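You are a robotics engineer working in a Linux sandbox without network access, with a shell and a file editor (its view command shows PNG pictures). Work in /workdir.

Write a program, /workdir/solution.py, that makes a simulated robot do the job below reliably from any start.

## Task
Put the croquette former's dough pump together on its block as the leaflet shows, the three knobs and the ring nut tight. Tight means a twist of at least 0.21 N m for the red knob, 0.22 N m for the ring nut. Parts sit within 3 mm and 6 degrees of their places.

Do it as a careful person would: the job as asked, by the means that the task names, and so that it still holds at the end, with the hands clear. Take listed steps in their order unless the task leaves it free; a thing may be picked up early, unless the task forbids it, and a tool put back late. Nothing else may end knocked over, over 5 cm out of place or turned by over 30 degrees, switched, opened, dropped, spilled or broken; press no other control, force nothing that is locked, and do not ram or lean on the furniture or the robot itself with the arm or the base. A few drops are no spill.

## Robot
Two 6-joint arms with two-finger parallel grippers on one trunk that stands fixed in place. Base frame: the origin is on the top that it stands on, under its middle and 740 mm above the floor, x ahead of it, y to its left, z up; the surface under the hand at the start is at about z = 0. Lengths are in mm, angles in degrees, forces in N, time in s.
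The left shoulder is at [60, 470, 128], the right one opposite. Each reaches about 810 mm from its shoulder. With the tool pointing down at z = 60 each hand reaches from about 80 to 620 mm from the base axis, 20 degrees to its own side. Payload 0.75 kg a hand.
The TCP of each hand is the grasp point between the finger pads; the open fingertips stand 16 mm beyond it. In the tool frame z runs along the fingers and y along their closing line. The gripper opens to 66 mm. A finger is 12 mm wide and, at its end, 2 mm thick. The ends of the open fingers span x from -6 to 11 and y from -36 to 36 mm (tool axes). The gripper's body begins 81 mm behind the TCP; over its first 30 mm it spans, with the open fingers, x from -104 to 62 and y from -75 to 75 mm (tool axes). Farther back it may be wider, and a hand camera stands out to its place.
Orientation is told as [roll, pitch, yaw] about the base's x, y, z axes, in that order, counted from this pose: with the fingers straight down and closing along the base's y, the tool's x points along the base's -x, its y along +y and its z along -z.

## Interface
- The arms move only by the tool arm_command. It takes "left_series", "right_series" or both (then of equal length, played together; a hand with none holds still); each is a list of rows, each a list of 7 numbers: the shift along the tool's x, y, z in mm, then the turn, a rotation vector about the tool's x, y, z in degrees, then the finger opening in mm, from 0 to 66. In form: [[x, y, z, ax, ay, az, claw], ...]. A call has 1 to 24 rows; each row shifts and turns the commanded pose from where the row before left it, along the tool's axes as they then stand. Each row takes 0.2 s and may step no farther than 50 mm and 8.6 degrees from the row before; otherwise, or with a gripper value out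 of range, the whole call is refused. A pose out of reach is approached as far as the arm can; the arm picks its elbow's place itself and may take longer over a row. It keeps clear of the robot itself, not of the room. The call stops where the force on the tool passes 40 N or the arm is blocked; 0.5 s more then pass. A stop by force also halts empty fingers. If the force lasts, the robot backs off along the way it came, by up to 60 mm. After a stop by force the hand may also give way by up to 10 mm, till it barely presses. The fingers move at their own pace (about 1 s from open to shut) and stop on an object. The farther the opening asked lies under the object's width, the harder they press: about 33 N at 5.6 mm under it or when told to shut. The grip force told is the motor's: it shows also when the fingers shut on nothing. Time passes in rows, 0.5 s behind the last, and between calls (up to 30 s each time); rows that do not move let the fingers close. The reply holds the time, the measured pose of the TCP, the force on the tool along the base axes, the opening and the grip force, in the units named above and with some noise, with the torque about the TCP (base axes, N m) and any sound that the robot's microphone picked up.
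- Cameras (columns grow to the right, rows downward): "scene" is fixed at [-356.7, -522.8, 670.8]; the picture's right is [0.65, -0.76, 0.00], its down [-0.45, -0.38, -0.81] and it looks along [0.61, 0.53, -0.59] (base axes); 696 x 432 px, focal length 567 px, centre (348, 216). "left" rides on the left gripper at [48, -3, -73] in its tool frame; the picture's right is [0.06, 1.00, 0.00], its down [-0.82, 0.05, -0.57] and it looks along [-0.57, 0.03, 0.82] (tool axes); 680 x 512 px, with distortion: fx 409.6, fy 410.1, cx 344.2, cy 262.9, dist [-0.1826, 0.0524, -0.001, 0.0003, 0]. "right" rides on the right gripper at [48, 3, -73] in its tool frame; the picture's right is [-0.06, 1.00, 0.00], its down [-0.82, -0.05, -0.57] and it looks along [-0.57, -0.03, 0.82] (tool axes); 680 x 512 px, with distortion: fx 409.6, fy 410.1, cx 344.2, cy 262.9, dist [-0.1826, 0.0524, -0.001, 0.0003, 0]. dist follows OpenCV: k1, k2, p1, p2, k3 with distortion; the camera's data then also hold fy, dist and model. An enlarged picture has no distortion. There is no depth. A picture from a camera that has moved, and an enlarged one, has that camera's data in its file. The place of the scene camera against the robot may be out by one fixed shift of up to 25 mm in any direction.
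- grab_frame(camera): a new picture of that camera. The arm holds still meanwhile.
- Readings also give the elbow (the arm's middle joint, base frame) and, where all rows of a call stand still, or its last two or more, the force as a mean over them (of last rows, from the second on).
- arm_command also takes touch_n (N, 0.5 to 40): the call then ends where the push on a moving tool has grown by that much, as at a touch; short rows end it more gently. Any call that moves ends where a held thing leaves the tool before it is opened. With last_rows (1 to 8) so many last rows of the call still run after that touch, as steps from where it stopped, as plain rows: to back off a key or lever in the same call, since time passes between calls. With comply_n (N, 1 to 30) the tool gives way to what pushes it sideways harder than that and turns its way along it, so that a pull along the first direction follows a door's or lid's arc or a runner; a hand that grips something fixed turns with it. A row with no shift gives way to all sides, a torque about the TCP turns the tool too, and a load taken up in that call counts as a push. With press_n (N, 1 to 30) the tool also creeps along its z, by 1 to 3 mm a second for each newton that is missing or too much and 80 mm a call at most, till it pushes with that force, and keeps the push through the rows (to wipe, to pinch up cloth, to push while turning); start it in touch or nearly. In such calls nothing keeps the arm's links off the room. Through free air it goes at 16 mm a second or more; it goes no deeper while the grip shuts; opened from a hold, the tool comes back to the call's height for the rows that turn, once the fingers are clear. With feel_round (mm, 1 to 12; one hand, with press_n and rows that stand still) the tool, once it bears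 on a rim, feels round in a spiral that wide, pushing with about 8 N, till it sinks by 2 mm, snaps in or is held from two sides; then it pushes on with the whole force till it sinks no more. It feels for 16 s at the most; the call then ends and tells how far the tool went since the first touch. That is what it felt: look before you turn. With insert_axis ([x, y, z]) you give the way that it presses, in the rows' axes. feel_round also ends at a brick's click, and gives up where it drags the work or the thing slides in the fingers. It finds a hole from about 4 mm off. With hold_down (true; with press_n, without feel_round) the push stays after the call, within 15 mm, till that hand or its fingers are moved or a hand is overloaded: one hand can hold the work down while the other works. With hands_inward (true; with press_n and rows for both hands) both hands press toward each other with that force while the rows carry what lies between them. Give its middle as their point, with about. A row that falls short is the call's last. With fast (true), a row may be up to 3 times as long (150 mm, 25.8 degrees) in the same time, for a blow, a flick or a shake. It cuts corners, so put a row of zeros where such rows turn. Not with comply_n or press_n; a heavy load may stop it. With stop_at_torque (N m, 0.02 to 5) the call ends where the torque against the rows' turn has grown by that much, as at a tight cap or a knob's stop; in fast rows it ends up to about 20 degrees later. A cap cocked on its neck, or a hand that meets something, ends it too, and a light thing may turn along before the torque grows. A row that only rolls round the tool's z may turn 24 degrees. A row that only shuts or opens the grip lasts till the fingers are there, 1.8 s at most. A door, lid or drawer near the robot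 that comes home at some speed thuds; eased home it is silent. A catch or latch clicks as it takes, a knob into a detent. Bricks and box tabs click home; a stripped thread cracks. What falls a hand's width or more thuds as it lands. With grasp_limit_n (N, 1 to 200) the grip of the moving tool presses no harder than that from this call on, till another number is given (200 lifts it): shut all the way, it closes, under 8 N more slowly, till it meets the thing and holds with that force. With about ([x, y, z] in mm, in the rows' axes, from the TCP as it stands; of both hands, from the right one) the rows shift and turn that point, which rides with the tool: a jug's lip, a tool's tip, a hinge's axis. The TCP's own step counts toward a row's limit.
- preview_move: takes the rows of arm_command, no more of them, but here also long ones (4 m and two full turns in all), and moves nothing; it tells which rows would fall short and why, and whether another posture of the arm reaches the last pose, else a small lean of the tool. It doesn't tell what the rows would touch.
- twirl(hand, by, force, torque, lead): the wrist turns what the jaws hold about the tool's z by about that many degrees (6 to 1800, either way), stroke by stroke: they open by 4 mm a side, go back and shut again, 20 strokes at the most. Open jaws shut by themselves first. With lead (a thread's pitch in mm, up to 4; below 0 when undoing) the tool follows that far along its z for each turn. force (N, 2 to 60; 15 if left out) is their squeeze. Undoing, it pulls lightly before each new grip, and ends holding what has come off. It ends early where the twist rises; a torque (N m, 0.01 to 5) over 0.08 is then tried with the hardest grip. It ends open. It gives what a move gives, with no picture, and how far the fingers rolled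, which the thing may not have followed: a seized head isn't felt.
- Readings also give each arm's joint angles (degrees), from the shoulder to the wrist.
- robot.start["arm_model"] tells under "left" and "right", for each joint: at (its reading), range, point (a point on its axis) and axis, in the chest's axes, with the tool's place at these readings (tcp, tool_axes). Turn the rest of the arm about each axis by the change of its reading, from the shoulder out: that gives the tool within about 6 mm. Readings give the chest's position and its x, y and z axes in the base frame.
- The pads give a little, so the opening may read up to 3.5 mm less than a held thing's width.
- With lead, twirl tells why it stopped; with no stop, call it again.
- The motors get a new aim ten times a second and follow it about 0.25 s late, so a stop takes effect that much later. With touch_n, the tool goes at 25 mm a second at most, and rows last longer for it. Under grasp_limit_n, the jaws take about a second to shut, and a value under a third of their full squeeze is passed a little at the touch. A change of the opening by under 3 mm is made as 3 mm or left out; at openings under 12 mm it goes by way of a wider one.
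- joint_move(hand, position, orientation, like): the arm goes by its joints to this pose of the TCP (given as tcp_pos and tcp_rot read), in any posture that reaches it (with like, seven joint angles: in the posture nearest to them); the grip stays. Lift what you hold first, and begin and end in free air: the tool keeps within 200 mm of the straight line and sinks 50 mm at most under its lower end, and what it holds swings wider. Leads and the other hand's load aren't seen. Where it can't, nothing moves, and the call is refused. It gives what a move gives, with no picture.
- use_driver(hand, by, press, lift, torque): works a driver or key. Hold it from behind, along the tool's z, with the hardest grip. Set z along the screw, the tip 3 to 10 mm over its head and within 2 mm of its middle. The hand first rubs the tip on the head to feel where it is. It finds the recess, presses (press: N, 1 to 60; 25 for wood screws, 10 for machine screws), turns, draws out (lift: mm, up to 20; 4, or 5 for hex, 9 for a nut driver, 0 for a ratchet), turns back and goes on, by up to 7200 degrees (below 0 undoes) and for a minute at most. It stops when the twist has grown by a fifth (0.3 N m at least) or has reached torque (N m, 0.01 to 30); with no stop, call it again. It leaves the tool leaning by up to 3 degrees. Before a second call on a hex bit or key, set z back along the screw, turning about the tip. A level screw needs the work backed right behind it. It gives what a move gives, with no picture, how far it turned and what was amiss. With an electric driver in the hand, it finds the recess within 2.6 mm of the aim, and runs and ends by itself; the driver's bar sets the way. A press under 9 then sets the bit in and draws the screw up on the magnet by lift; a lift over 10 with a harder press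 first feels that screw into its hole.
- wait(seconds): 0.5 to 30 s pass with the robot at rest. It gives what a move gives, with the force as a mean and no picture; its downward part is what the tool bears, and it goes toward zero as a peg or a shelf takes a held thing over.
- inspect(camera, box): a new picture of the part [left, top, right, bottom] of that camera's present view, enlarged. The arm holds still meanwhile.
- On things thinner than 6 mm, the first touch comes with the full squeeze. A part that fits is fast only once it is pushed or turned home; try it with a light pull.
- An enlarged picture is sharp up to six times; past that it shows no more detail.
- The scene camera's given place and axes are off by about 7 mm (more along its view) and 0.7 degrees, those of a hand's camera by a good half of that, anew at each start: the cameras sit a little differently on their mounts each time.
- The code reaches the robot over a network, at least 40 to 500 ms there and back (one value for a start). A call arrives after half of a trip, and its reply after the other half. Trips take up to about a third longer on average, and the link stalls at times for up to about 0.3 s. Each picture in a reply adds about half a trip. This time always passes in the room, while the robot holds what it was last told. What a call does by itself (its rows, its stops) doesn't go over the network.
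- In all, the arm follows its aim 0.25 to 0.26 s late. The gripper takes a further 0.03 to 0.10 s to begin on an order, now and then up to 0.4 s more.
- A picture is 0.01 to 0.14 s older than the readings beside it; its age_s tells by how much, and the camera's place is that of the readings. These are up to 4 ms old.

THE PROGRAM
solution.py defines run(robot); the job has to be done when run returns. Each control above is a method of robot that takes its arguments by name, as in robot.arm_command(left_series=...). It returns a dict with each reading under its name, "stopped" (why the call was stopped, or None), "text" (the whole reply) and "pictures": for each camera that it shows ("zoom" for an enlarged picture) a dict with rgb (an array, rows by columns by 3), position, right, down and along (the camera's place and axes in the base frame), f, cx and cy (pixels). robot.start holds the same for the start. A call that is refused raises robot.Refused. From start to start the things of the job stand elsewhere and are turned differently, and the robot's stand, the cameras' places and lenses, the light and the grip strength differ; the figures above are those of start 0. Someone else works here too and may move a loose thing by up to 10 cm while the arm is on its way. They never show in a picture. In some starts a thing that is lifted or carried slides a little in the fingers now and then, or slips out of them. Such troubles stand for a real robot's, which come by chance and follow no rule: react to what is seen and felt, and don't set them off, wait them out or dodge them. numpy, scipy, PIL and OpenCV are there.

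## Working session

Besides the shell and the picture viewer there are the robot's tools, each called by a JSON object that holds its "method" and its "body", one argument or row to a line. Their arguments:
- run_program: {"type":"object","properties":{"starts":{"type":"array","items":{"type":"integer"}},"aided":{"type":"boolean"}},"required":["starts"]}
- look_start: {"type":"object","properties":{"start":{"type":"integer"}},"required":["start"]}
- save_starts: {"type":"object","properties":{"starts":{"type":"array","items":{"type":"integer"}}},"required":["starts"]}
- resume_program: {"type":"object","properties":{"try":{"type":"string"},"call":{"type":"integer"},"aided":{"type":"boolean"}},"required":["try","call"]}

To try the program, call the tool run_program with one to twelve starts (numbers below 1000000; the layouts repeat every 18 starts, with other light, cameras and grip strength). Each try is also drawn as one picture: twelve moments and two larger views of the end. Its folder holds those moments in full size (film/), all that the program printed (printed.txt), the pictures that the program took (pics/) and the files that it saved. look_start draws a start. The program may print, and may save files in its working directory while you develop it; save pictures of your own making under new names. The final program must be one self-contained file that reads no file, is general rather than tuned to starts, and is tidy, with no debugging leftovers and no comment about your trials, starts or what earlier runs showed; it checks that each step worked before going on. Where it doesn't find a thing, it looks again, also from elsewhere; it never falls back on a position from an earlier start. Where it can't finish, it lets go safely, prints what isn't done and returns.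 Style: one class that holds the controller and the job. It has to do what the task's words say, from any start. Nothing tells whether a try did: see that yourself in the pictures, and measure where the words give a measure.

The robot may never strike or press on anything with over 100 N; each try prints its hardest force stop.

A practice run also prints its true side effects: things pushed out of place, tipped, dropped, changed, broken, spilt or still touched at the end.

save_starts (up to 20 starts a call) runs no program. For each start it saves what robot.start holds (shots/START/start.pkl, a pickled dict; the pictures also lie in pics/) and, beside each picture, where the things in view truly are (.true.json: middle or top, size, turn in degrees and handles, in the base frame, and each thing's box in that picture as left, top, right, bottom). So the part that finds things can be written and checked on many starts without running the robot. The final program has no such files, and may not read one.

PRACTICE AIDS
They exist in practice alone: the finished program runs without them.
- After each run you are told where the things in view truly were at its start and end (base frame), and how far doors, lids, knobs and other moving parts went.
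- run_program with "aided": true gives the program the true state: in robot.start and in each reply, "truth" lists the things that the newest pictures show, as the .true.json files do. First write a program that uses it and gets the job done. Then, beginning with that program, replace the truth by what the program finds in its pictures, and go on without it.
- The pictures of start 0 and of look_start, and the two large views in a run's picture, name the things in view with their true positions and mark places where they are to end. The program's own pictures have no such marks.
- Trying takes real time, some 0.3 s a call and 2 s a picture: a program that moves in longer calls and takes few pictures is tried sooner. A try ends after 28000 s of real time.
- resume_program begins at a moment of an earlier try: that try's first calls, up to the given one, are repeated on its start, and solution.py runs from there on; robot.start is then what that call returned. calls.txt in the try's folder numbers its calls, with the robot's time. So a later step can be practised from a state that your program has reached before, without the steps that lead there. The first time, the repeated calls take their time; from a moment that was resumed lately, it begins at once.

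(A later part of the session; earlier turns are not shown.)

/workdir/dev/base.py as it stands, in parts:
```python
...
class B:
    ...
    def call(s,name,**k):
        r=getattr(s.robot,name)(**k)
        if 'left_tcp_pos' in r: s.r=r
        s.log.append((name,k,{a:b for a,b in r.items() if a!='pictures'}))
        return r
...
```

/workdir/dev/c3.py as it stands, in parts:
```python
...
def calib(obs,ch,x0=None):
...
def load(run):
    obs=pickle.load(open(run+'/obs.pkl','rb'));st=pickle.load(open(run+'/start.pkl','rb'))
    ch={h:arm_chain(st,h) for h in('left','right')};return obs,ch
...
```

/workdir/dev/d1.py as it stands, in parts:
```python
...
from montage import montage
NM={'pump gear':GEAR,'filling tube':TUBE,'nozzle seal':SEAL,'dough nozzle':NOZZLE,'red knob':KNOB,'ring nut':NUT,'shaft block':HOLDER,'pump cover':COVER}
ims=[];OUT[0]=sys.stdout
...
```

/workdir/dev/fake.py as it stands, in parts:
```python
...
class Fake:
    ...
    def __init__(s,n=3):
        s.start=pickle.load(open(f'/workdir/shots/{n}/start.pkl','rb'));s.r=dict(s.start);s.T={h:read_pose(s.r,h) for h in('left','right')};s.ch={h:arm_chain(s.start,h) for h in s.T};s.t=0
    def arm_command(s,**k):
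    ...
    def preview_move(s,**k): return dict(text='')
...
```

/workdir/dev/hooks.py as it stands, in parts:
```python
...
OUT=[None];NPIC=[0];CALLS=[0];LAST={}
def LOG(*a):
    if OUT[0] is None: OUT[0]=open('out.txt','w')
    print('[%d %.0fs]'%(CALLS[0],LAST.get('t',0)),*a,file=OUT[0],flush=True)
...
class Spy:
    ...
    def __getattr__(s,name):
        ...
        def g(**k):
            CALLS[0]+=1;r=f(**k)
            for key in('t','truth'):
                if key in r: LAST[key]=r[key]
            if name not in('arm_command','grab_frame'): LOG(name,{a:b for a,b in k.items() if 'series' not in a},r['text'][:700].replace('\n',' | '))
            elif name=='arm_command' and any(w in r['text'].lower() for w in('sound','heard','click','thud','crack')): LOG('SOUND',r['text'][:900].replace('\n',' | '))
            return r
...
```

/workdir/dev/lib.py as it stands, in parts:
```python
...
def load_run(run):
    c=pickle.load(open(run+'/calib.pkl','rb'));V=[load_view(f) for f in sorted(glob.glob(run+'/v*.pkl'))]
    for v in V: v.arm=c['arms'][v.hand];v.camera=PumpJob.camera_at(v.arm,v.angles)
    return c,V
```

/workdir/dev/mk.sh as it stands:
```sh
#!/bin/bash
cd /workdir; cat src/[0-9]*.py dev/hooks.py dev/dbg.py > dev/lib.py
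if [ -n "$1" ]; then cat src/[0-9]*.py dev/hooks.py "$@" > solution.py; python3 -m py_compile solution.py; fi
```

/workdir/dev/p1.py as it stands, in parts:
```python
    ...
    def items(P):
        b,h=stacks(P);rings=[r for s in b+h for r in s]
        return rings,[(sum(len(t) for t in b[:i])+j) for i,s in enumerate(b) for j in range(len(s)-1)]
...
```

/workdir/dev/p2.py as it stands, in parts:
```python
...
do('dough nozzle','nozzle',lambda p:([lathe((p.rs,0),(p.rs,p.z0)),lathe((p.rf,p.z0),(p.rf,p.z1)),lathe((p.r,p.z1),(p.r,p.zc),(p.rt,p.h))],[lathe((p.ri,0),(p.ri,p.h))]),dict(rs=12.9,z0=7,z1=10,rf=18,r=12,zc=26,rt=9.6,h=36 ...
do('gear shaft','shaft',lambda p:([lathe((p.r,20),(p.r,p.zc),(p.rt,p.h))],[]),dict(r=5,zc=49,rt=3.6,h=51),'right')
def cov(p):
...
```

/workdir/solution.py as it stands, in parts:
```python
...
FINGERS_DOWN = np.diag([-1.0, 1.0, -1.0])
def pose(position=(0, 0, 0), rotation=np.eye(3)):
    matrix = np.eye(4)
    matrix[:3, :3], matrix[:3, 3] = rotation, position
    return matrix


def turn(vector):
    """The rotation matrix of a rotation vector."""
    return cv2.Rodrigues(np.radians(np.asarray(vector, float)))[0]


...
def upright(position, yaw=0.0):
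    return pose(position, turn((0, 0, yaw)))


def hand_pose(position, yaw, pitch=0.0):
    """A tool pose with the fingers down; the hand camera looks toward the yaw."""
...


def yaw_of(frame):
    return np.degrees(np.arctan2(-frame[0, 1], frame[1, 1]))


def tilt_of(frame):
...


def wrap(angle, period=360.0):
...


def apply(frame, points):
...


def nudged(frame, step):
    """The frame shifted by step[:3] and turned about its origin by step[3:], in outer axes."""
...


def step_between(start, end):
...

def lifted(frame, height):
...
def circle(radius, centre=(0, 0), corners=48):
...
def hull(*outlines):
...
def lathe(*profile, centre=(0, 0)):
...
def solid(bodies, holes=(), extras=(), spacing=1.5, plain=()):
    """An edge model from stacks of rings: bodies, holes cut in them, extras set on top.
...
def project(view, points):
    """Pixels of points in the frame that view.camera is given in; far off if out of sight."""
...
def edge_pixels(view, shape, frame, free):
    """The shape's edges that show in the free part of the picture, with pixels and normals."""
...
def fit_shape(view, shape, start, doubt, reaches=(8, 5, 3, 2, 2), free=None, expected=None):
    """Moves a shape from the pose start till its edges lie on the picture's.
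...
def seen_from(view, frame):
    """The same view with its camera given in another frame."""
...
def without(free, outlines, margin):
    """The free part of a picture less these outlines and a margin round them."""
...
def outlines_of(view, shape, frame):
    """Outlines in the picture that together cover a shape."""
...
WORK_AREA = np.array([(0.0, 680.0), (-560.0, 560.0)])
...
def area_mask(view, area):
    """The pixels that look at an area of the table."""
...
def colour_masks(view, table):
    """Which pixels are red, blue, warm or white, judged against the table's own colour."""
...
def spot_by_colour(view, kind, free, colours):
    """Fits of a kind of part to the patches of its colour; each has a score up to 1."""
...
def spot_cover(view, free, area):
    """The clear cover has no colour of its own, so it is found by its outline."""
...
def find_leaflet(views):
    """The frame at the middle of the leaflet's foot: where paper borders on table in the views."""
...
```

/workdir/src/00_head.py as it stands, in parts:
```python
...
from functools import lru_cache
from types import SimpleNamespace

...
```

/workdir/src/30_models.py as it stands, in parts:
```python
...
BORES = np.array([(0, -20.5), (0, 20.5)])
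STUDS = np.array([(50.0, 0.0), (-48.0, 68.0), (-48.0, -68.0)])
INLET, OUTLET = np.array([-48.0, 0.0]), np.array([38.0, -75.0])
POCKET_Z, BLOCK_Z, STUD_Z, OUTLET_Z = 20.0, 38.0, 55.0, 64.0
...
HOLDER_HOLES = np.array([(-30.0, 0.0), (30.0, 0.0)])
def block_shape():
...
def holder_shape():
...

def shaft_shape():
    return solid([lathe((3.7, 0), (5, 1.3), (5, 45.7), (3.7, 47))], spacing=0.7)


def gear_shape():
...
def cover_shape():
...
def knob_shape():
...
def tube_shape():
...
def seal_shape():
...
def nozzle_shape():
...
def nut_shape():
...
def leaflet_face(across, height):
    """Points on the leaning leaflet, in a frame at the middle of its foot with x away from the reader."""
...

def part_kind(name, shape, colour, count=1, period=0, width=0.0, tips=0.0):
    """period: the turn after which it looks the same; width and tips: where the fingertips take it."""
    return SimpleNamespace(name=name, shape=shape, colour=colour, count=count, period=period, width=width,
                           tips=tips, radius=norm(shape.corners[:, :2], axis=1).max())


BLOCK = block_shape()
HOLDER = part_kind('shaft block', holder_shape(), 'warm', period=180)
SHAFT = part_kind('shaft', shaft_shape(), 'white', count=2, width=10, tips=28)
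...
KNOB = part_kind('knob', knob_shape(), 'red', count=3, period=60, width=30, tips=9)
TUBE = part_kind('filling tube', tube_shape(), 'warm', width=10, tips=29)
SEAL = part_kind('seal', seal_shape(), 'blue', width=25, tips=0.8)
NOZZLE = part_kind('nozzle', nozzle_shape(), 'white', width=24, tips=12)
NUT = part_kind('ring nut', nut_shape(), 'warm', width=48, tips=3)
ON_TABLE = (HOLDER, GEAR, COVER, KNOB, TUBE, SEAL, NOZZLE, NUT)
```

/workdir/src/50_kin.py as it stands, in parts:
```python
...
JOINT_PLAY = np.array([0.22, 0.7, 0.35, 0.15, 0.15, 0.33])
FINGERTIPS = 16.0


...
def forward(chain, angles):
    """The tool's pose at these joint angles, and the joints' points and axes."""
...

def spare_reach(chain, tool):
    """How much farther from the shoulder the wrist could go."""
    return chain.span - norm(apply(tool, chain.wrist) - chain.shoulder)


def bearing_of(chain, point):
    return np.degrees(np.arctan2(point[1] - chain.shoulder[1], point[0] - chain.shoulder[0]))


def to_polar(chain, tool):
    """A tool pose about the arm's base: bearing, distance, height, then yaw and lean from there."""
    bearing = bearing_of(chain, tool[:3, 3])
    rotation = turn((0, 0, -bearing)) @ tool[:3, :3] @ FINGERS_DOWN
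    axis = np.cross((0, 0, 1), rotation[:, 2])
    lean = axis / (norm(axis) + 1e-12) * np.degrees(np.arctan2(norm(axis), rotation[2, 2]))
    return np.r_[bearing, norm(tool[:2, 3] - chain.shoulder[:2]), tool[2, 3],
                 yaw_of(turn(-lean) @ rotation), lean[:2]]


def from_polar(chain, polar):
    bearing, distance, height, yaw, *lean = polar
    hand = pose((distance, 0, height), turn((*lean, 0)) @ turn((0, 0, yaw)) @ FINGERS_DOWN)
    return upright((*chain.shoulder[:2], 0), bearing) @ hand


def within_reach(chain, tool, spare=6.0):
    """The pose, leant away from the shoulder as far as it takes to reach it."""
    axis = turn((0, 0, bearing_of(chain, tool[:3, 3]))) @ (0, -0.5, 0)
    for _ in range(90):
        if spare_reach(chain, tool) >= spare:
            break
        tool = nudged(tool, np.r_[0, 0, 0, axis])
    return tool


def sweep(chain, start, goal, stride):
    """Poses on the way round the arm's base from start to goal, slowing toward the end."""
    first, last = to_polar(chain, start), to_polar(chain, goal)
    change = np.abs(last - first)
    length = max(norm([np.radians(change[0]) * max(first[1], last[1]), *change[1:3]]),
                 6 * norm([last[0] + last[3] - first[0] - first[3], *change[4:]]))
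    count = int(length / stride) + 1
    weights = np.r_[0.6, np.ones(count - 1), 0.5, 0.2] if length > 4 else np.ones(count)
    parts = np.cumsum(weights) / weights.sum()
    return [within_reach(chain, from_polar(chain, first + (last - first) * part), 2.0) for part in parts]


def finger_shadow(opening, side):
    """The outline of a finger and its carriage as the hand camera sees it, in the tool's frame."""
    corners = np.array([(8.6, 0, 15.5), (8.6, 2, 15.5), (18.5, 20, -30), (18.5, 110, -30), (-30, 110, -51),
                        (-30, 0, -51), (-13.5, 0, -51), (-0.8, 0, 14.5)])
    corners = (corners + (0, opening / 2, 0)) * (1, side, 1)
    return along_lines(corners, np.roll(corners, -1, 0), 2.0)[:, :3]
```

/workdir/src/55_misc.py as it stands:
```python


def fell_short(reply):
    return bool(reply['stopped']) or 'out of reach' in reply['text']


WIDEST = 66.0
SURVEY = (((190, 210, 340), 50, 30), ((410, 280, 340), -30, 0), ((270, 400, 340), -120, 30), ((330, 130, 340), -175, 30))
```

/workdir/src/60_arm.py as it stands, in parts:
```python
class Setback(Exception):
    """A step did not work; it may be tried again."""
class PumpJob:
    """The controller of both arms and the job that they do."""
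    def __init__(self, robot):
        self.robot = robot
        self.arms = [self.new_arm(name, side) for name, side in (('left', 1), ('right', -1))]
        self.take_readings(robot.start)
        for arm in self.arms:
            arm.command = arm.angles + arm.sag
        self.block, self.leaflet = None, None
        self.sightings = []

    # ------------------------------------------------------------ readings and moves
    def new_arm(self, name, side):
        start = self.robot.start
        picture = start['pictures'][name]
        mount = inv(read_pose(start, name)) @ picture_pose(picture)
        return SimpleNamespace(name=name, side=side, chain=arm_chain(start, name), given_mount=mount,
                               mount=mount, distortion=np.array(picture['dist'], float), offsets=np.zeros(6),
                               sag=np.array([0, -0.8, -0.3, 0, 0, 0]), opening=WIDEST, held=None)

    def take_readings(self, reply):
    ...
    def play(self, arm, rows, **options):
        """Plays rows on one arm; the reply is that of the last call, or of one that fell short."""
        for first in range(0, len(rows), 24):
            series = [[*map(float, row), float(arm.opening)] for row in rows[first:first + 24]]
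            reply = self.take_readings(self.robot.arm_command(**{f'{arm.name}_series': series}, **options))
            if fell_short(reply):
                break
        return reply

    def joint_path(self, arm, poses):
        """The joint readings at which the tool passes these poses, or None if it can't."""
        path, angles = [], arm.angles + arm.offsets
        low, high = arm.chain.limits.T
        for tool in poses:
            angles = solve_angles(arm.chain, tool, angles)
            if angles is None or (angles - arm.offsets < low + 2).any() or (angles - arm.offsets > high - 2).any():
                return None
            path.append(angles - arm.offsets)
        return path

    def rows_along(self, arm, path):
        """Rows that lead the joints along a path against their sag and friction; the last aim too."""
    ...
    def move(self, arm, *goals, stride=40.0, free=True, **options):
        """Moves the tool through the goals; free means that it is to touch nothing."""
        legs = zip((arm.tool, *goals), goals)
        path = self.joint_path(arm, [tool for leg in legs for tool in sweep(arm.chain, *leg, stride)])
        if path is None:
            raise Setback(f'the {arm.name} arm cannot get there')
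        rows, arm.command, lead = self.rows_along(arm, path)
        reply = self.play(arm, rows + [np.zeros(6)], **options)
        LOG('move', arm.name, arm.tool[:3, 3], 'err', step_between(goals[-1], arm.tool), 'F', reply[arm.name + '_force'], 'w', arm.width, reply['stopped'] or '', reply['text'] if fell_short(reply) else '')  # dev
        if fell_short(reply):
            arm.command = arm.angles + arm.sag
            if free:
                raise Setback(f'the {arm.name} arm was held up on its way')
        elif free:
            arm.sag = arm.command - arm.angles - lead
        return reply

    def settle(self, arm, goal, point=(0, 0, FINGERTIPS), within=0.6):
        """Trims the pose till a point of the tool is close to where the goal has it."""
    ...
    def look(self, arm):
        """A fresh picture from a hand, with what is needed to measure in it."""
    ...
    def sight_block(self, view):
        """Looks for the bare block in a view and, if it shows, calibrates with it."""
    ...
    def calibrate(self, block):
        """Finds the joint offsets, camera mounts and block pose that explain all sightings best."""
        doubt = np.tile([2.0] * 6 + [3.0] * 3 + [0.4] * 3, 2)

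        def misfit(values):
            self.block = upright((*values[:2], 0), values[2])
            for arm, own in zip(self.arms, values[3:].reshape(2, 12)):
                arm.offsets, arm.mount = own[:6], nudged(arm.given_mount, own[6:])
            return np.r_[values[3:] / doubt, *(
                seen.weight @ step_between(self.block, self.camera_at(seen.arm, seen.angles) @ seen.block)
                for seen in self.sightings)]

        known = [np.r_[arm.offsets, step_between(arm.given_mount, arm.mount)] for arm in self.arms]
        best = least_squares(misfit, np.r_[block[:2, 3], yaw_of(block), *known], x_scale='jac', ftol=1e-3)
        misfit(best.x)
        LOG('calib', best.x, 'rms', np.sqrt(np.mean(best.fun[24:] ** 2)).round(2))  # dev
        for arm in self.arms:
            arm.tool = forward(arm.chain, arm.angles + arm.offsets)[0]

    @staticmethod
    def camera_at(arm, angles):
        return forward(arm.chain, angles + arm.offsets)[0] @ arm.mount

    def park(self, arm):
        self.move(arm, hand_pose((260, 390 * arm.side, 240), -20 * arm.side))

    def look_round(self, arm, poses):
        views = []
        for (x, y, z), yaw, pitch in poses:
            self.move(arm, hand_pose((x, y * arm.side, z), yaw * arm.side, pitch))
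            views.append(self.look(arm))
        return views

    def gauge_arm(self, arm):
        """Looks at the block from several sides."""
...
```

```bash
cd /workdir; python3 - <<'E'
s=open('src/50_kin.py').read()
i=s.index('def spare_reach');j=s.index('def finger_shadow')
s=s[:i]+'''def bearing_of(chain, point):
    return np.degrees(np.arctan2(point[1] - chain.shoulder[1], point[0] - chain.shoulder[0]))


def spare_reach(chain, tool):
    """How much farther the wrist could go: away from the shoulder, and round toward the trunk."""
    wrist = apply(tool, chain.wrist)
    swing = np.radians(WAIST_LIMIT - abs(bearing_of(chain, wrist)))
    return np.array([chain.span - norm(wrist - chain.shoulder), swing * norm((wrist - chain.shoulder)[:2])])


def within_reach(chain, tool, spare=6.0):
    """The pose, leant as far as it takes to bring the wrist into its range."""
    bearing = bearing_of(chain, tool[:3, 3])
    for _ in range(90):
        outward, sideways = spare_reach(chain, tool) < spare
        if not outward and not sideways:
            break
        lean = turn((0, 0, bearing)) @ (0.5 * sideways * np.sign(bearing), -0.5 * outward, 0)
        tool = nudged(tool, np.r_[0, 0, 0, lean])
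    return tool


def to_polar(chain, tool):
    """The wrist's bearing and distance from the arm's base, then the tool's height, yaw and lean."""
    wrist = apply(tool, chain.wrist)
    bearing = bearing_of(chain, wrist)
    rotation = turn((0, 0, -bearing)) @ tool[:3, :3] @ FINGERS_DOWN
    axis = np.array([-rotation[1, 2], rotation[0, 2], 0])
    lean = axis / (norm(axis) + 1e-12) * np.degrees(np.arctan2(norm(axis), rotation[2, 2]))
    return np.r_[bearing, norm((wrist - chain.shoulder)[:2]), tool[2, 3],
                 yaw_of(turn(-lean) @ rotation), lean[:2]]


def from_polar(chain, polar):
    bearing, distance, height, yaw, *lean = polar
    rotation = turn((*lean, 0)) @ turn((0, 0, yaw)) @ FINGERS_DOWN
    hand = pose((*((distance, 0) - (rotation @ chain.wrist)[:2]), height), rotation)
    return upright((*chain.shoulder[:2], 0), bearing) @ hand


def sweep(chain, start, goal, stride):
    """Poses on the way round the arm's base from start to goal, slowing toward the end."""
    first, last = to_polar(chain, start), to_polar(chain, goal)
    change = last - first
    length = max(norm([np.radians(change[0]) * max(first[1], last[1]), *change[1:3]]),
                 6 * norm([change[0] + change[3], *change[4:]]))
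    count = int(length / stride) + 1
    weights = np.r_[0.6, np.ones(count - 1), 0.5, 0.2] if length > 4 else np.ones(count)
    parts = np.cumsum(weights) / weights.sum()
    return [within_reach(chain, from_polar(chain, first + change * part), (2, -6)) for part in parts]


def grasp_pose(kind, frame, yaw, pitch):
    """The tool pose that has a standing part between the pads."""
    pad = np.array([kind.off_centre + 2 * abs(np.sin(np.radians(pitch))), 0, FINGERTIPS - kind.contact / 2])
    tool = hand_pose((0, 0, 0), yaw, pitch)
    lowest = apply(tool, [(-1, 0, FINGERTIPS - 1), (8.6, 0, FINGERTIPS)])[:, 2].min()
    tool[:3, 3] = *(frame[:2, 3] - apply(tool, pad)[:2]), frame[2, 3] + kind.tips - lowest
    return tool


def hand_clearance(tool, opening, points):
    """The least distance of the fingers, camera and gripper body from these points and the table."""
    def box(*gaps):
        return (norm(np.maximum(gaps, 0), axis=0) + np.minimum(np.max(gaps, axis=0), 0)).min()

    x, y, z = apply(inv(tool), points).T
    beside, back = np.abs(y) - opening / 2, np.clip(FINGERTIPS - z, 0, 70)
    thickness = np.where(back < 40, 2 + 0.45 * back, 42)
    low_corners = [(x_end, y_end, z_end) for x_end, z_end, half in ((-104, -81, 75), (75, -55, 25))
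                   for y_end in (-half, half)]
    return min(box(np.abs(x - 3) - 7 - 0.2 * back, np.maximum(-beside, beside - thickness), z - FINGERTIPS),
               box(np.abs(x - 50) - 25, np.abs(y) - 25, z + 55),
               box(np.abs(x + 21) - 83, np.abs(y) - 75, z + 81),
               apply(tool, low_corners)[:, 2].min() - 8)


def load_clearance(shape, frame, points):
    """The least distance of a carried part from these points."""
    local, sides = apply(inv(frame), points), circle(1.0, corners=16).T
    outside = (local[:, :2] @ sides - (shape.corners[:, :2] @ sides).max(0)).max(1)
    return np.maximum(outside, np.abs(local[:, 2] - shape.height / 2) - shape.height / 2).min()


'''+s[j:]
s=s.replace("FINGERTIPS = 16.0\n","WAIST_LIMIT = 75.0\nFINGERTIPS = 16.0\n")
open('src/50_kin.py','w').write(s)

s=open('src/30_models.py').read()
i=s.index('def part_kind')
s=s[:i]+'''def part_kind(name, shape, colour, count=1, period=0, width=0.0, tips=0.0, contact=0.0, squeeze=200,
              pitch=0.0, showing=None):
    """What there is to know of a kind of part.

    It looks the same after a turn by period. The fingers take it where it is width wide, with their
    tips that high over its foot and contact of their length on it. pitch is its thread's.
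    """
    return SimpleNamespace(name=name, shape=shape, colour=colour, count=count, period=period, width=width,
                           tips=tips, contact=contact, squeeze=squeeze, pitch=pitch, showing=showing or shape,
                           off_centre=0.0 if pitch else 2.5, radius=norm(shape.corners[:, :2], axis=1).max())


BLOCK = block_shape()
HOLDER = part_kind('shaft block', holder_shape(), 'warm', period=180)
SHAFT = part_kind('shaft', shaft_shape(0), 'white', 2, width=10, tips=27, contact=18, showing=shaft_shape(16))
GEAR = part_kind('gear', gear_shape(), 'white', 2, period=45, width=22, tips=20, contact=12)
COVER = part_kind('cover', cover_shape(), None, period=360, width=28, tips=12, contact=20)
KNOB = part_kind('knob', knob_shape(), 'red', 3, period=60, width=30, tips=8, contact=16, pitch=1.25)
TUBE = part_kind('filling tube', tube_shape(), 'warm', width=10, tips=27, contact=18)
SEAL = part_kind('seal', seal_shape(), 'blue', width=25, tips=0.5, contact=4, squeeze=6)
NOZZLE = part_kind('nozzle', nozzle_shape(), 'white', width=24, tips=12, contact=14)
NUT = part_kind('ring nut', nut_shape(), 'warm', width=48, tips=3, contact=12, pitch=2.0)
ON_TABLE = (HOLDER, GEAR, COVER, KNOB, TUBE, SEAL, NOZZLE, NUT)

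# The leaflet's steps: the part, where it goes, the height of its foot there and where it first meets the pump.
STEPS = ((SHAFT, BORES, 4.0, POCKET_Z), (GEAR, BORES, POCKET_Z, 51.0), (COVER, [INLET], BLOCK_Z, STUD_Z),
         (KNOB, STUDS, 46.0, STUD_Z), (TUBE, [OUTLET], 46.0, OUTLET_Z), (SEAL, [OUTLET], 51.0, 94.0),
         (NOZZLE, [OUTLET], 58.0, 94.0), (NUT, [OUTLET], 55.0, 94.0))
'''
s=s.replace('''def shaft_shape():
    return solid([lathe((3.7, 0), (5, 1.3), (5, 45.7), (3.7, 47))], spacing=0.7)''','''def shaft_shape(sunk):
    foot = [(5, sunk)] if sunk else [(3.7, 0), (5, 1.3)]
    return solid([lathe(*foot, (5, 45.7), (3.7, 47))], spacing=0.7)''')
open('src/30_models.py','w').write(s)

s=open('src/60_arm.py').read()
s=s.replace("[2.0] * 6 + [3.0] * 3 + [0.4] * 3","[2.0] * 6 + [4.0] * 3 + [0.4] * 3")
s=s.replace("        self.sightings = []\n","        self.sightings, self.parts = [], []\n")
s=s.replace("opening=WIDEST, held=None)","opening=WIDEST, held=None, parked=False)")
s=s.replace("""        legs = zip((arm.tool, *goals), goals)
        path = self.joint_path(arm, [tool for leg in legs for tool in sweep(arm.chain, *leg, stride)])
""","""        path = self.joint_path(arm, self.poses_through(arm, goals, stride))
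""")
s=s.replace("""    def joint_path(self, arm, poses):""","""    @staticmethod
    def poses_through(arm, goals, stride):
        return [tool for leg in zip((arm.tool, *goals), goals) for tool in sweep(arm.chain, *leg, stride)]

    @staticmethod
    def joint_path(arm, poses):""")
s=s.replace("        rows, arm.command, lead = self.rows_along(arm, path)\n","        rows, arm.command, lead = self.rows_along(arm, path)\n        arm.parked = False\n")
i=s.index('    def park(');j=s.index('    def look_round')
s=s[:i]+s[j:]
open('src/60_arm.py','w').write(s)
E
cat > src/65_plan.py <<'E'

    # ------------------------------------------------------------ what stands where

    def table_part(self, view):
        """The part of a view that shows the table, without the leaflet and the block."""
        hidden = outlines_of(view, BLOCK, self.block)
        if self.leaflet is not None:
            paper = np.r_[leaflet_face(np.linspace(-215, 215, 12), [[0], [130], [270]]), [(195, -215, 0), (195, 215, 0)]]
            hidden.append(hull(project(view, apply(self.leaflet, paper))))
        return without(view.free * area_mask(view, WORK_AREA), hidden, 3)

    def spot(self, views, kinds):
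        """The parts of these kinds that the views show on the table, the surest first."""
        fits = []
        for view in views:
            free = self.table_part(view)
            colours = colour_masks(view, free)
            for kind in kinds:
                found = spot_cover(view, free, WORK_AREA) if kind is COVER else spot_by_colour(view, kind, free, colours)
                fits += [(fit.score, kind, fit.frame) for fit in found if fit.score > (0.6 if kind is COVER else 0.38)]
        parts = []
        for score, kind, frame in sorted(fits, key=lambda entry: -entry[0]):
            if all(norm(frame[:2, 3] - other.frame[:2, 3]) > 22 for other in parts):
                parts.append(SimpleNamespace(kind=kind, frame=upright((*frame[:2, 3], 0), yaw_of(frame)),
                                             home=None, grip=None, hole=None))
        return parts

    def survey(self):
        """Calibrates both arms and finds the block, the leaflet and the parts."""
        views = []
        for arm in self.arms[::-1]:
            self.make_room(arm)
            views += self.look_round(arm, SURVEY)
            if not any(self.sight_block(view) for view in views[-len(SURVEY):]) and self.block is None:
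                raise Setback('the pump block was not found')
            self.gauge_arm(arm)
        for view in views:
            view.camera = self.camera_at(view.arm, view.angles)
            self.sight_block(view)
        for view in views:
            view.camera = self.camera_at(view.arm, view.angles)
        self.leaflet = find_leaflet(views)
        for part in self.spot(views, ON_TABLE):
            if len(self.loose(part.kind)) < part.kind.count:
                self.parts.append(part)
        for holder in self.loose(HOLDER):
            self.parts += [SimpleNamespace(kind=SHAFT, frame=holder.frame @ pose((*hole, 4)), home=None, grip=None,
                                           hole=hole) for hole in HOLDER_HOLES]

    def loose(self, kind):
        return [part for part in self.parts if part.kind is kind and part.home is None]

    def obstacles(self, but=None):
        """Points on everything that a hand has to keep clear of."""
        points = [apply(self.block, BLOCK.rims[::3, :3]), *lathe((48, 20), (48, 45), *((25, z) for z in range(60, 400, 30)))]
        for arm in self.arms:
            points += lathe((100, 15), (80, 50), (80, 90), (60, 130), centre=arm.chain.shoulder[:2])
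        if self.leaflet is not None:
            points.append(apply(self.leaflet, leaflet_face(np.linspace(-214, 214, 30), np.c_[0:271:15])))
            points.append(apply(self.leaflet, [(x, y, 0) for x in range(0, 200, 15) for y in (-214, 214)]))
        points += [apply(part.frame, part.kind.shape.rims[::4, :3]) for part in self.parts if part is not but]
        return np.vstack(points)

    # ------------------------------------------------------------ planning

    def routes(self, arm, start, goal):
        """Ways from start to goal over everything on the table: straight first, then by open space."""
        level = 14 + max(STUD_Z, *(part.frame[2, 3] + part.kind.shape.height for part in self.parts
                                   if part is not arm.held))

        def raised(tool):
            lowest = apply(tool, (0, 0, FINGERTIPS))[2]
            if arm.held:
                lowest = min(lowest, apply(tool @ arm.held.grip, arm.held.kind.shape.corners)[:, 2].min())
            return within_reach(arm.chain, lifted(tool, max(0, level - lowest)), 3)

        first, last = raised(start), raised(goal)
        polar = [to_polar(arm.chain, tool) for tool in (first, last)]
        middle = [from_polar(arm.chain, np.r_[-45 * arm.side, 360, max(first[2, 3], last[2, 3]) + 10, end[3:]]) for end in polar]
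        for way in ([first, last], [first, *middle, last]):
            way = [tool for before, tool in zip([start, *way], way) if norm(step_between(before, tool)) > 1]
            yield [*way[:-1], goal] if way and norm(step_between(way[-1], goal)) <= 1 else [*way, goal]

    def route(self, arm, start, goal, points):
        """The way with more room round the hand and its load, as far as that matters."""
        def room(way):
            least = 10.0
            for tool in (tool for leg in zip(way, way[1:-1]) for tool in sweep(arm.chain, *leg, 40)):
                least = min(least, hand_clearance(tool, arm.opening, points))
                if arm.held:
                    least = min(least, load_clearance(arm.held.kind.shape, tool @ arm.held.grip, points))
            return least

        return max(self.routes(arm, start, goal), key=room)

    def travel(self, arm, goal):
        self.move(arm, *self.route(arm, arm.tool, goal, self.obstacles(arm.held)))

    def make_room(self, arm):
        """Takes the other arm out of this one's way."""
        for other in self.arms:
            if other is not arm:
                self.park(other)

    def park(self, arm):
        if not arm.parked:
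            rest = hand_pose((260, 390 * arm.side, 200), -20 * arm.side)
            (self.travel if self.parts else self.move)(arm, rest)
            arm.parked = True

    def passable(self, arm, goals):
        """Whether the arm can pass through these poses, by its model and by the robot's own word."""
        poses = self.poses_through(arm, goals, 60)
        path = self.joint_path(arm, poses)
        if path is None:
            return False
        ends = {int(np.argmin([norm(step_between(goal, tool)) for tool in poses])) for goal in goals}
        chosen = sorted(ends | {*np.linspace(0, len(path) - 1, 24 - len(ends)).round().astype(int)})
        aims = [forward(arm.chain, angles)[0] for angles in (arm.command, *(path[i] + arm.sag for i in chosen))]
        rows = [[*map(float, step_between(np.eye(4), inv(a) @ b)), float(arm.opening)] for a, b in zip(aims, aims[1:])]
        return 'fall short' not in self.robot.preview_move(**{f'{arm.name}_series': rows})['text']

    @staticmethod
    def strain(arm, tool, opening, points, rise=0.0):
        """How awkward a pose is for an arm; infinite if it is out of reach or too tight."""
        spare = np.minimum(spare_reach(arm.chain, tool), spare_reach(arm.chain, lifted(tool, rise)))
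        twist = abs(to_polar(arm.chain, tool)[3])
        if spare.min() < 3 or twist > 160:
            return np.inf
        room = hand_clearance(tool, opening, points)
        if room < 0.5:
            return np.inf
        return (twist / 70) ** 2 + np.sum(np.maximum(0, 1 - spare / 22) ** 2) * 6 + max(0, 1 - room / 14) ** 2 * 8

    def options(self, parts, targets, upright_only):
        """Every way to take one of the parts to one of the targets, the easiest first."""
        found = []
        for part, arm in product(parts, self.arms):
            kind, points = part.kind, self.obstacles(part)

            @lru_cache(None)
            def putting(index, yaw, pitch):
                target = targets[index]
                return self.strain(arm, grasp_pose(kind, target.frame, yaw, pitch), kind.width + 8, points, target.rise)

            for pitch, yaw in product((0,) if upright_only else PITCHES, range(-180, 180, 15)):
                grasp = grasp_pose(kind, part.frame, yaw, pitch)
                taking = self.strain(arm, grasp, min(WIDEST, kind.width + 16), points, 0 if part.hole is None else 20)
                for index, target in enumerate(targets if np.isfinite(taking) else ()):
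                    turned = yaw + round(yaw_of(target.frame) - yaw_of(part.frame)) * target.keyed
                    cost, end = min((putting(index, end, pitch), end) for end in
                                    wrap(np.arange(0, 360, kind.period if target.keyed else 15) + turned))
                    if np.isfinite(cost):
                        found.append(SimpleNamespace(cost=taking + cost + (pitch / 11) ** 2, arm=arm, part=part,
                                                     target=target, yaw=yaw, pitch=pitch, end_yaw=end))
        return sorted(found, key=lambda option: option.cost)

    def choose(self, options):
        """The first option that the arm can really go through."""
        for option in options[:60]:
            arm, kind = option.arm, option.part.kind
            self.make_room(arm)
            grasp = grasp_pose(kind, option.part.frame, option.yaw, option.pitch)
            put = grasp_pose(kind, option.target.frame, option.end_yaw, option.pitch)
            way = self.route(arm, arm.tool, self.hover_over(arm, kind, grasp), self.obstacles())
            if self.passable(arm, [*way, grasp, *next(self.routes(arm, grasp, put))]):
                LOG('chosen', kind.name, arm.name, 'cost %.1f' % option.cost, option.yaw, option.pitch, option.end_yaw, option.part.frame[:3, 3], option.target.frame[:3, 3])  # dev
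                return option
        return None

    @staticmethod
    def hover_over(arm, kind, grasp):
        back = max(40.0, (kind.shape.height + 14 - kind.tips) / -grasp[2, 2])
        return within_reach(arm.chain, grasp @ pose((0, 0, -back)), 3)
E
cat > src/70_hand.py <<'E'

    # ------------------------------------------------------------ handling a part

    def set_fingers(self, arm, opening, **options):
        arm.opening = min(WIDEST, opening)
        reply = self.play(arm, [np.zeros(6)], **options)
        LOG('fingers', opening, arm.width, reply[arm.name + '_grasp_force'], reply['stopped'] or '')  # dev

    def examine(self, part, view):
        """Measures a loose part in a close view; False if it does not stand where it was thought to."""
        start = part.frame
        if part.hole is not None:
            holder = self.loose(HOLDER)[0]
            if not self.examine(holder, view):
                return False
            start = holder.frame @ pose((*part.hole, 4))
        doubt, reaches = ((1, 1, 0.5, 0.3, 0.3, 1), (4, 3, 2)) if part.hole is not None else ((4, 4, 1, 0.25, 0.25, 8), (14, 9, 5, 3, 2, 2))
        fit = fit_shape(view, part.kind.showing, start, doubt, reaches)
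        LOG('examine', part.kind.name, '%.2f' % fit.support, fit.count, step_between(start, fit.frame))  # dev
        DRAW(view, part.kind.showing, fit.frame)  # dev
        if fit.support < 0.45:
            return False
        part.frame = fit.frame
        return True

    def pick(self, option):
        arm, part, kind = option.arm, option.part, option.part.kind
        arm.opening = min(WIDEST, kind.width + 16)
        self.travel(arm, self.hover_over(arm, kind, grasp_pose(kind, part.frame, option.yaw, option.pitch)))
        if not self.examine(part, self.look(arm)):
            part.frame = None
            raise Setback(f'the {kind.name} is not where it was')
        grasp = grasp_pose(kind, part.frame, option.yaw, option.pitch)
        self.move(arm, grasp @ pose((0, 0, -3)), stride=12)
        self.settle(arm, grasp)
        grip = inv(arm.tool) @ part.frame
        self.set_fingers(arm, 0, grasp_limit_n=kind.squeeze)
        if not kind.width - 6 < arm.width < kind.width + 3:
            raise Setback(f'the fingers missed the {kind.name}')
        grip[1, 3] = 0
        arm.held, part.grip, part.hole = part, grip, None
        self.move(arm, lifted(arm.tool, 22), stride=8)

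    def measure_load(self, arm, view):
        """Measures how the part sits in the fingers."""
        part = arm.held
        fit = fit_shape(seen_from(view, arm.tool), part.kind.shape, part.grip, (1.5, 0.6, 1.2, 0.6, 1.5, 3), (9, 6, 4, 3, 2, 2))
        LOG('load', part.kind.name, '%.2f' % fit.support, fit.count, step_between(part.grip, fit.frame), 'tool', arm.tool[:3, 3])  # dev
        DRAW(view, part.kind.shape, arm.tool @ fit.frame)  # dev
        CHECK(self, part.kind, arm.tool @ fit.frame)  # dev
        part.grip = fit.frame

    def block_seen(self, arm, view):
        """The block's pose as this view has it, which takes in what the calibration misses here."""
        hidden = [outline for part in self.parts if part.home or part is arm.held for outline in outlines_of(
            view, part.kind.showing if part.home else part.kind.shape, arm.tool @ part.grip if part is arm.held else part.frame)]
        fit = fit_shape(view, BLOCK, self.block, (1, 1, 0.8, 0.2, 0.2, 0.3), (5, 3, 2, 2), without(view.free, hidden, 3))
        LOG('block here', '%.2f' % fit.support, fit.count, step_between(self.block, fit.frame))  # dev
        DRAW(view, BLOCK, fit.frame, without(view.free, hidden, 3))  # dev
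        return fit.frame if fit.support > 0.5 and fit.count > 30 else self.block

    def holding_at(self, arm, frame, keyed, yaw):
        """The tool pose that has the held part at frame, with the hand turned near to yaw."""
        kind, tool = arm.held.kind, frame @ inv(arm.held.grip)
        spin = wrap(yaw - yaw_of(tool))
        if keyed:
            spin = kind.period * np.round(spin / kind.period)
        return frame @ upright((0, 0, 0), spin) @ inv(arm.held.grip)

    def line_up(self, option):
        """Brings the held part just over its place; gives the tool pose that has it seated."""
        arm, target = option.arm, option.target
        seated = self.holding_at(arm, target.frame, target.keyed, option.end_yaw)
        self.travel(arm, lifted(seated, target.rise + 6))
        for _ in range(3):
            self.settle(arm, lifted(seated, target.rise), arm.held.grip[:3, 3], 1.0)
            view = self.look(arm)
            self.measure_load(arm, view)
            frame = self.block_seen(arm, view) @ inv(self.block) @ target.frame
            seated = self.holding_at(arm, frame, target.keyed, option.end_yaw)
            miss = step_between(lifted(seated, target.rise) @ arm.held.grip, arm.tool @ arm.held.grip)
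            LOG('miss', miss)  # dev
            if norm(miss[:2]) < 2 and norm(miss[3:]) < 2:
                break
        self.settle(arm, lifted(seated, target.rise - 2), arm.held.grip[:3, 3], 0.5)
        return seated

    def let_go(self, arm):
        part = arm.held
        self.set_fingers(arm, part.kind.width + 10)
        arm.held = None
        self.move(arm, within_reach(arm.chain, lifted(arm.tool, max(30, part.kind.shape.height - part.kind.tips + 12)), 3), stride=15)
E
python3 - <<'E'
s=open('/workdir/src/00_head.py').read()
s=s.replace("from types","from itertools import product\nfrom types");open('/workdir/src/00_head.py','w').write(s)
s=open('/workdir/src/55_misc.py').read()
s=s.replace("WIDEST = 66.0\n","WIDEST = 66.0\nPITCHES = (0, -7, 7, -14, 14, -21, 21, -28, 28, -35, 35, 42)\n");open('/workdir/src/55_misc.py','w').write(s)
E
cat >> dev/hooks.py <<'E'
DRAWN={}
def DRAW(view,shape,frame,free=None):
    n=view.number
    if n not in DRAWN: DRAWN.clear();DRAWN[n]=[cv2.resize(np.ascontiguousarray(view.rgb[...,::-1]),None,fx=1.5,fy=1.5,interpolation=cv2.INTER_CUBIC),0]
    im,k=DRAWN[n];DRAWN[n][1]+=1
    for u in edge_pixels(view,shape,frame,view.free if free is None else free)[1]: cv2.circle(im,tuple(np.round(((u+.5)*1.5-.5)*16).astype(int)),8,[(0,255,0),(255,0,255),(255,255,0),(0,128,255)][k%4],-1,cv2.LINE_AA,4)
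    cv2.imwrite('o%03d.jpg'%n,im,[1,90])
TN={'gear':'pump gear','filling tube':'filling tube','seal':'nozzle seal','nozzle':'dough nozzle','knob':'red knob','ring nut':'ring nut','shaft block':'shaft block','cover':'pump cover','shaft':'gear shaft'}
def middle(kind,frame): return apply(frame,(44.5 if kind is COVER else 0,0,kind.shape.height/2))
def GAUGE(job):
    T=[t for ts in ALLTRUTH for t in ts];A=[];B=[]
    for p in job.parts:
        c=[np.array(t['centre']) for t in T if t['name']==TN[p.kind.name]]
        if c:
            m=middle(p.kind,p.frame);b=min(c,key=lambda c:norm(c-m))
            if norm(b-m)<20: A.append(m[:2]);B.append(b[:2])
    if len(A)<3: job.gauge=np.eye(4);return
    A,B=np.array(A),np.array(B);a,b=A-A.mean(0),B-B.mean(0);th=np.degrees(np.arctan2((a[:,0]*b[:,1]-a[:,1]*b[:,0]).sum(),(a*b).sum()))
    G=upright((0,0,0),th);G[:2,3]=B.mean(0)-G[:2,:2]@A.mean(0);job.gauge=G
    LOG('gauge',G[:2,3],th,'res',norm(A@G[:2,:2].T+G[:2,3]-B,axis=1),'true block',(G@job.block)[:2,3],yaw_of(G@job.block))
ALLTRUTH=[]
def CHECK(job,kind,frame):
    m=apply(job.gauge,middle(kind,frame));c=[t for t in LAST.get('truth') or [] if t['name']==TN[kind.name]]
    if c:
        t=min(c,key=lambda t:norm(t['centre']-m));LOG('  truth',kind.name,'in block',apply(inv(job.gauge@job.block),t['centre']),t['foot_top_z'],'yaw',t['yaw'],'tilt',t['tilt'],'est-true',m-t['centre'],'est tilt %.1f'%tilt_of(frame))
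KINDS={k.name:k for k in(*ON_TABLE,SHAFT)}
class _P(pickle.Pickler):
    def persistent_id(s,o): return next((n for n,k in KINDS.items() if o is k),None)
class _U(pickle.Unpickler):
    def persistent_load(s,n): return KINDS[n]
def STATE(job,tag=''):
    with open('state%03d.pkl'%CALLS[0],'wb') as f: _P(f).dump({k:v for k,v in vars(job).items() if k!='robot'})
    LOG('STATE',CALLS[0],tag)
def RESUME(robot,fn):
    job=PumpJob.__new__(PumpJob);job.robot=Spy(robot);vars(job).update(_U(open(fn,'rb')).load());CALLS[0]=int(fn[-7:-4])
    if 'left_tcp_pos' in robot.start: job.take_readings(robot.start)
    return job
E
sed -i "s/                if key in r: LAST\[key\]=r\[key\]/                if key in r and (key=='truth' or r[key]): LAST[key]=r[key]\n            if name=='grab_frame' and 'truth' in r: ALLTRUTH.append(r['truth'])/" dev/hooks.py
cat > dev/r3.py <<'E'
def place_test(s,kind,spots,z,entry,over=3):
    done=[p.home for p in s.parts if p.kind is kind and p.home]
    T=[SimpleNamespace(frame=s.block@upright((*xy,z),0),rise=entry-z+5,keyed=kind is COVER,index=i) for i,xy in enumerate(spots) if i not in[h.index for h in done]]
    if kind is GEAR and done:
        g=[p for p in s.parts if p.kind is GEAR and p.home][0];T[0].keyed=True;T[0].frame=T[0].frame@upright((0,0,0),22.5-yaw_of(inv(s.block)@g.frame))
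    o=s.choose(s.options(s.loose(kind),T,bool(kind.pitch)));a=o.arm;p=o.part
    s.pick(o);seat=s.line_up(o);STATE(s,'over '+kind.name)
    s.move(a,lifted(seat,-over),stride=4,free=False);F=a.tool@p.grip;LOG('foot',step_between(o.target.frame,F))
    s.let_go(a);p.home=o.target;v=s.look(a)
    f=fit_shape(v,kind.showing,F,(1.5,1.5,2,1,1,6),(8,5,3,2));p.frame=f.frame;LOG('placed %.2f'%f.support,step_between(o.target.frame,f.frame));DRAW(v,kind.showing,f.frame);CHECK(s,kind,f.frame);STATE(s,'done '+kind.name)
def run(robot):
    s=PumpJob(Spy(robot));L,R=s.arms
    try:
        s.survey();GAUGE(s);LOG([(p.kind.name,*p.frame[:2,3].round().tolist()) for p in s.parts]);STATE(s)
        for k in(0,0,1,1,2): place_test(s,*STEPS[k])
        print('ok')
    except Exception: traceback.print_exc(file=OUT[0]);OUT[0].flush();print('failed')
E
bash dev/mk.sh dev/r3.py
cat > dev/fake2.py <<'E'
from fake import *
import solution
run=sys.argv[1];n=int(run.split('start')[1])
f=Fake(n);s=PumpJob(Spy(f));c=pickle.load(open('/workdir/'+run+'/calib.pkl','rb'));s.block=c['block'];s.gauge=np.eye(4)
sys.path.insert(0,'/workdir/dev');import lib
_,V=lib.load_run('/workdir/'+run);S=V[:4]+V[9:13];s.leaflet=find_leaflet(S);s.parts=s.spot(S,ON_TABLE)
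s.parts+=[SimpleNamespace(kind=SHAFT,frame=s.loose(HOLDER)[0].frame@pose((*hole,4)),home=None,grip=None,hole=hole) for hole in HOLDER_HOLES]
print([(p.kind.name,*p.frame[:2,3].round().tolist()) for p in s.parts])
for kind,spots,z,entry in STEPS:
    T=[SimpleNamespace(frame=s.block@upright((*xy,z),0),rise=entry-z+5,keyed=kind is COVER,index=i) for i,xy in enumerate(spots)]
    while T:
        t0=time.time();O=s.options(s.loose(kind),T,bool(kind.pitch));o=s.choose(O)
        if o is None: print(kind.name,'none',len(O));break
        print(kind.name,o.arm.name,'%.1f'%o.cost,o.yaw,o.pitch,o.end_yaw,o.part.frame[:2,3].round(),o.target.index,'%.1fs'%(time.time()-t0),O.index(o))
        g=grasp_pose(kind,o.part.frame,o.yaw,o.pitch);s.travel(o.arm,s.hover_over(o.arm,kind,g));s.move(o.arm,g);o.arm.held=o.part;o.part.grip=inv(g)@o.part.frame
        s.travel(o.arm,lifted(s.holding_at(o.arm,o.target.frame,o.target.keyed,o.end_yaw),o.target.rise));o.arm.held=None
        o.part.home=o.target;o.part.frame=o.target.frame;T=[t for t in T if t is not o.target]
E
cd dev; python3 fake2.py runs/006_start1; python3 fake2.py runs/006_start2
```

```text
[('cover', 98.0, 296.0), ('seal', 206.0, -199.0), ('shaft block', 298.0, -131.0), ('knob', 435.0, 316.0), ('knob', 436.0, 169.0), ('ring nut', 412.0, -369.0), ('knob', 407.0, -125.0), ('filling tube', 487.0, -219.0), ('nozzle', 598.0, -226.0), ('gear', 180.0, -105.0), ('gear', 108.0, -200.0), ('shaft block', 296.0, -108.0), ('shaft', 300.0, -160.0), ('shaft', 295.0, -101.0)]
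shaft right 1.1 45 0 75.0 [ 295. -101.] 0 0.7s 0
shaft right 2.3 45 -7 60.0 [ 300. -160.] 1 0.2s 0
gear right 1.8 75 0 45.0 [ 180. -105.] 0 0.5s 0
gear right 4.0 135 -14 75.0 [ 108. -200.] 1 0.1s 0
cover left 2.6 -45 14 -1.0 [ 98. 296.] 0 0.2s 0
knob left 1.3 -45 0 -60.0 [436. 169.] 0 0.1s 0
knob left 1.4 -15 0 -75.0 [435. 316.] 2 0.1s 0
knob none 0
filling tube right 2.6 -30 0 60.0 [ 487. -219.] 0 0.3s 0
seal none 0
nozzle right 6.9 -90 7 105.0 [ 598. -226.] 0 0.2s 0
ring nut right 0.9 15 0 60.0 [ 412. -369.] 0 0.1s 0
[('cover', 182.0, 173.0), ('shaft block', 209.0, -224.0), ('seal', 211.0, -436.0), ('knob', 300.0, 156.0), ('ring nut', 421.0, -300.0), ('knob', 491.0, -141.0), ('nozzle', 561.0, -183.0), ('gear', 480.0, 58.0), ('filling tube', 503.0, -396.0), ('knob', 369.0, 455.0), ('gear', 414.0, -185.0), ('shaft', 193.0, -250.0), ('shaft', 225.0, -199.0)]
shaft right 0.9 60 0 60.0 [ 193. -250.] 1 0.6s 0
shaft right 1.0 60 0 60.0 [ 225. -199.] 0 0.2s 0
gear right 1.8 45 0 60.0 [ 414. -185.] 0 0.6s 0
gear left 2.0 -45 -7 -60.0 [480.  58.] 1 0.3s 0
cover left 3.1 -150 0 26.0 [182. 173.] 0 0.2s 0
knob left 1.3 0 0 -60.0 [369. 455.] 0 0.2s 0
knob right 1.5 30 0 60.0 [ 491. -141.] 2 0.1s 0
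knob left 1.5 -60 0 -60.0 [300. 156.] 1 0.1s 0
filling tube right 1.0 15 0 45.0 [ 503. -396.] 0 0.3s 0
seal none 0
nozzle right 4.4 30 -14 30.0 [ 561. -183.] 0 0.2s 0
ring nut right 0.9 30 0 60.0 [ 421. -300.] 0 0.1s 0
```

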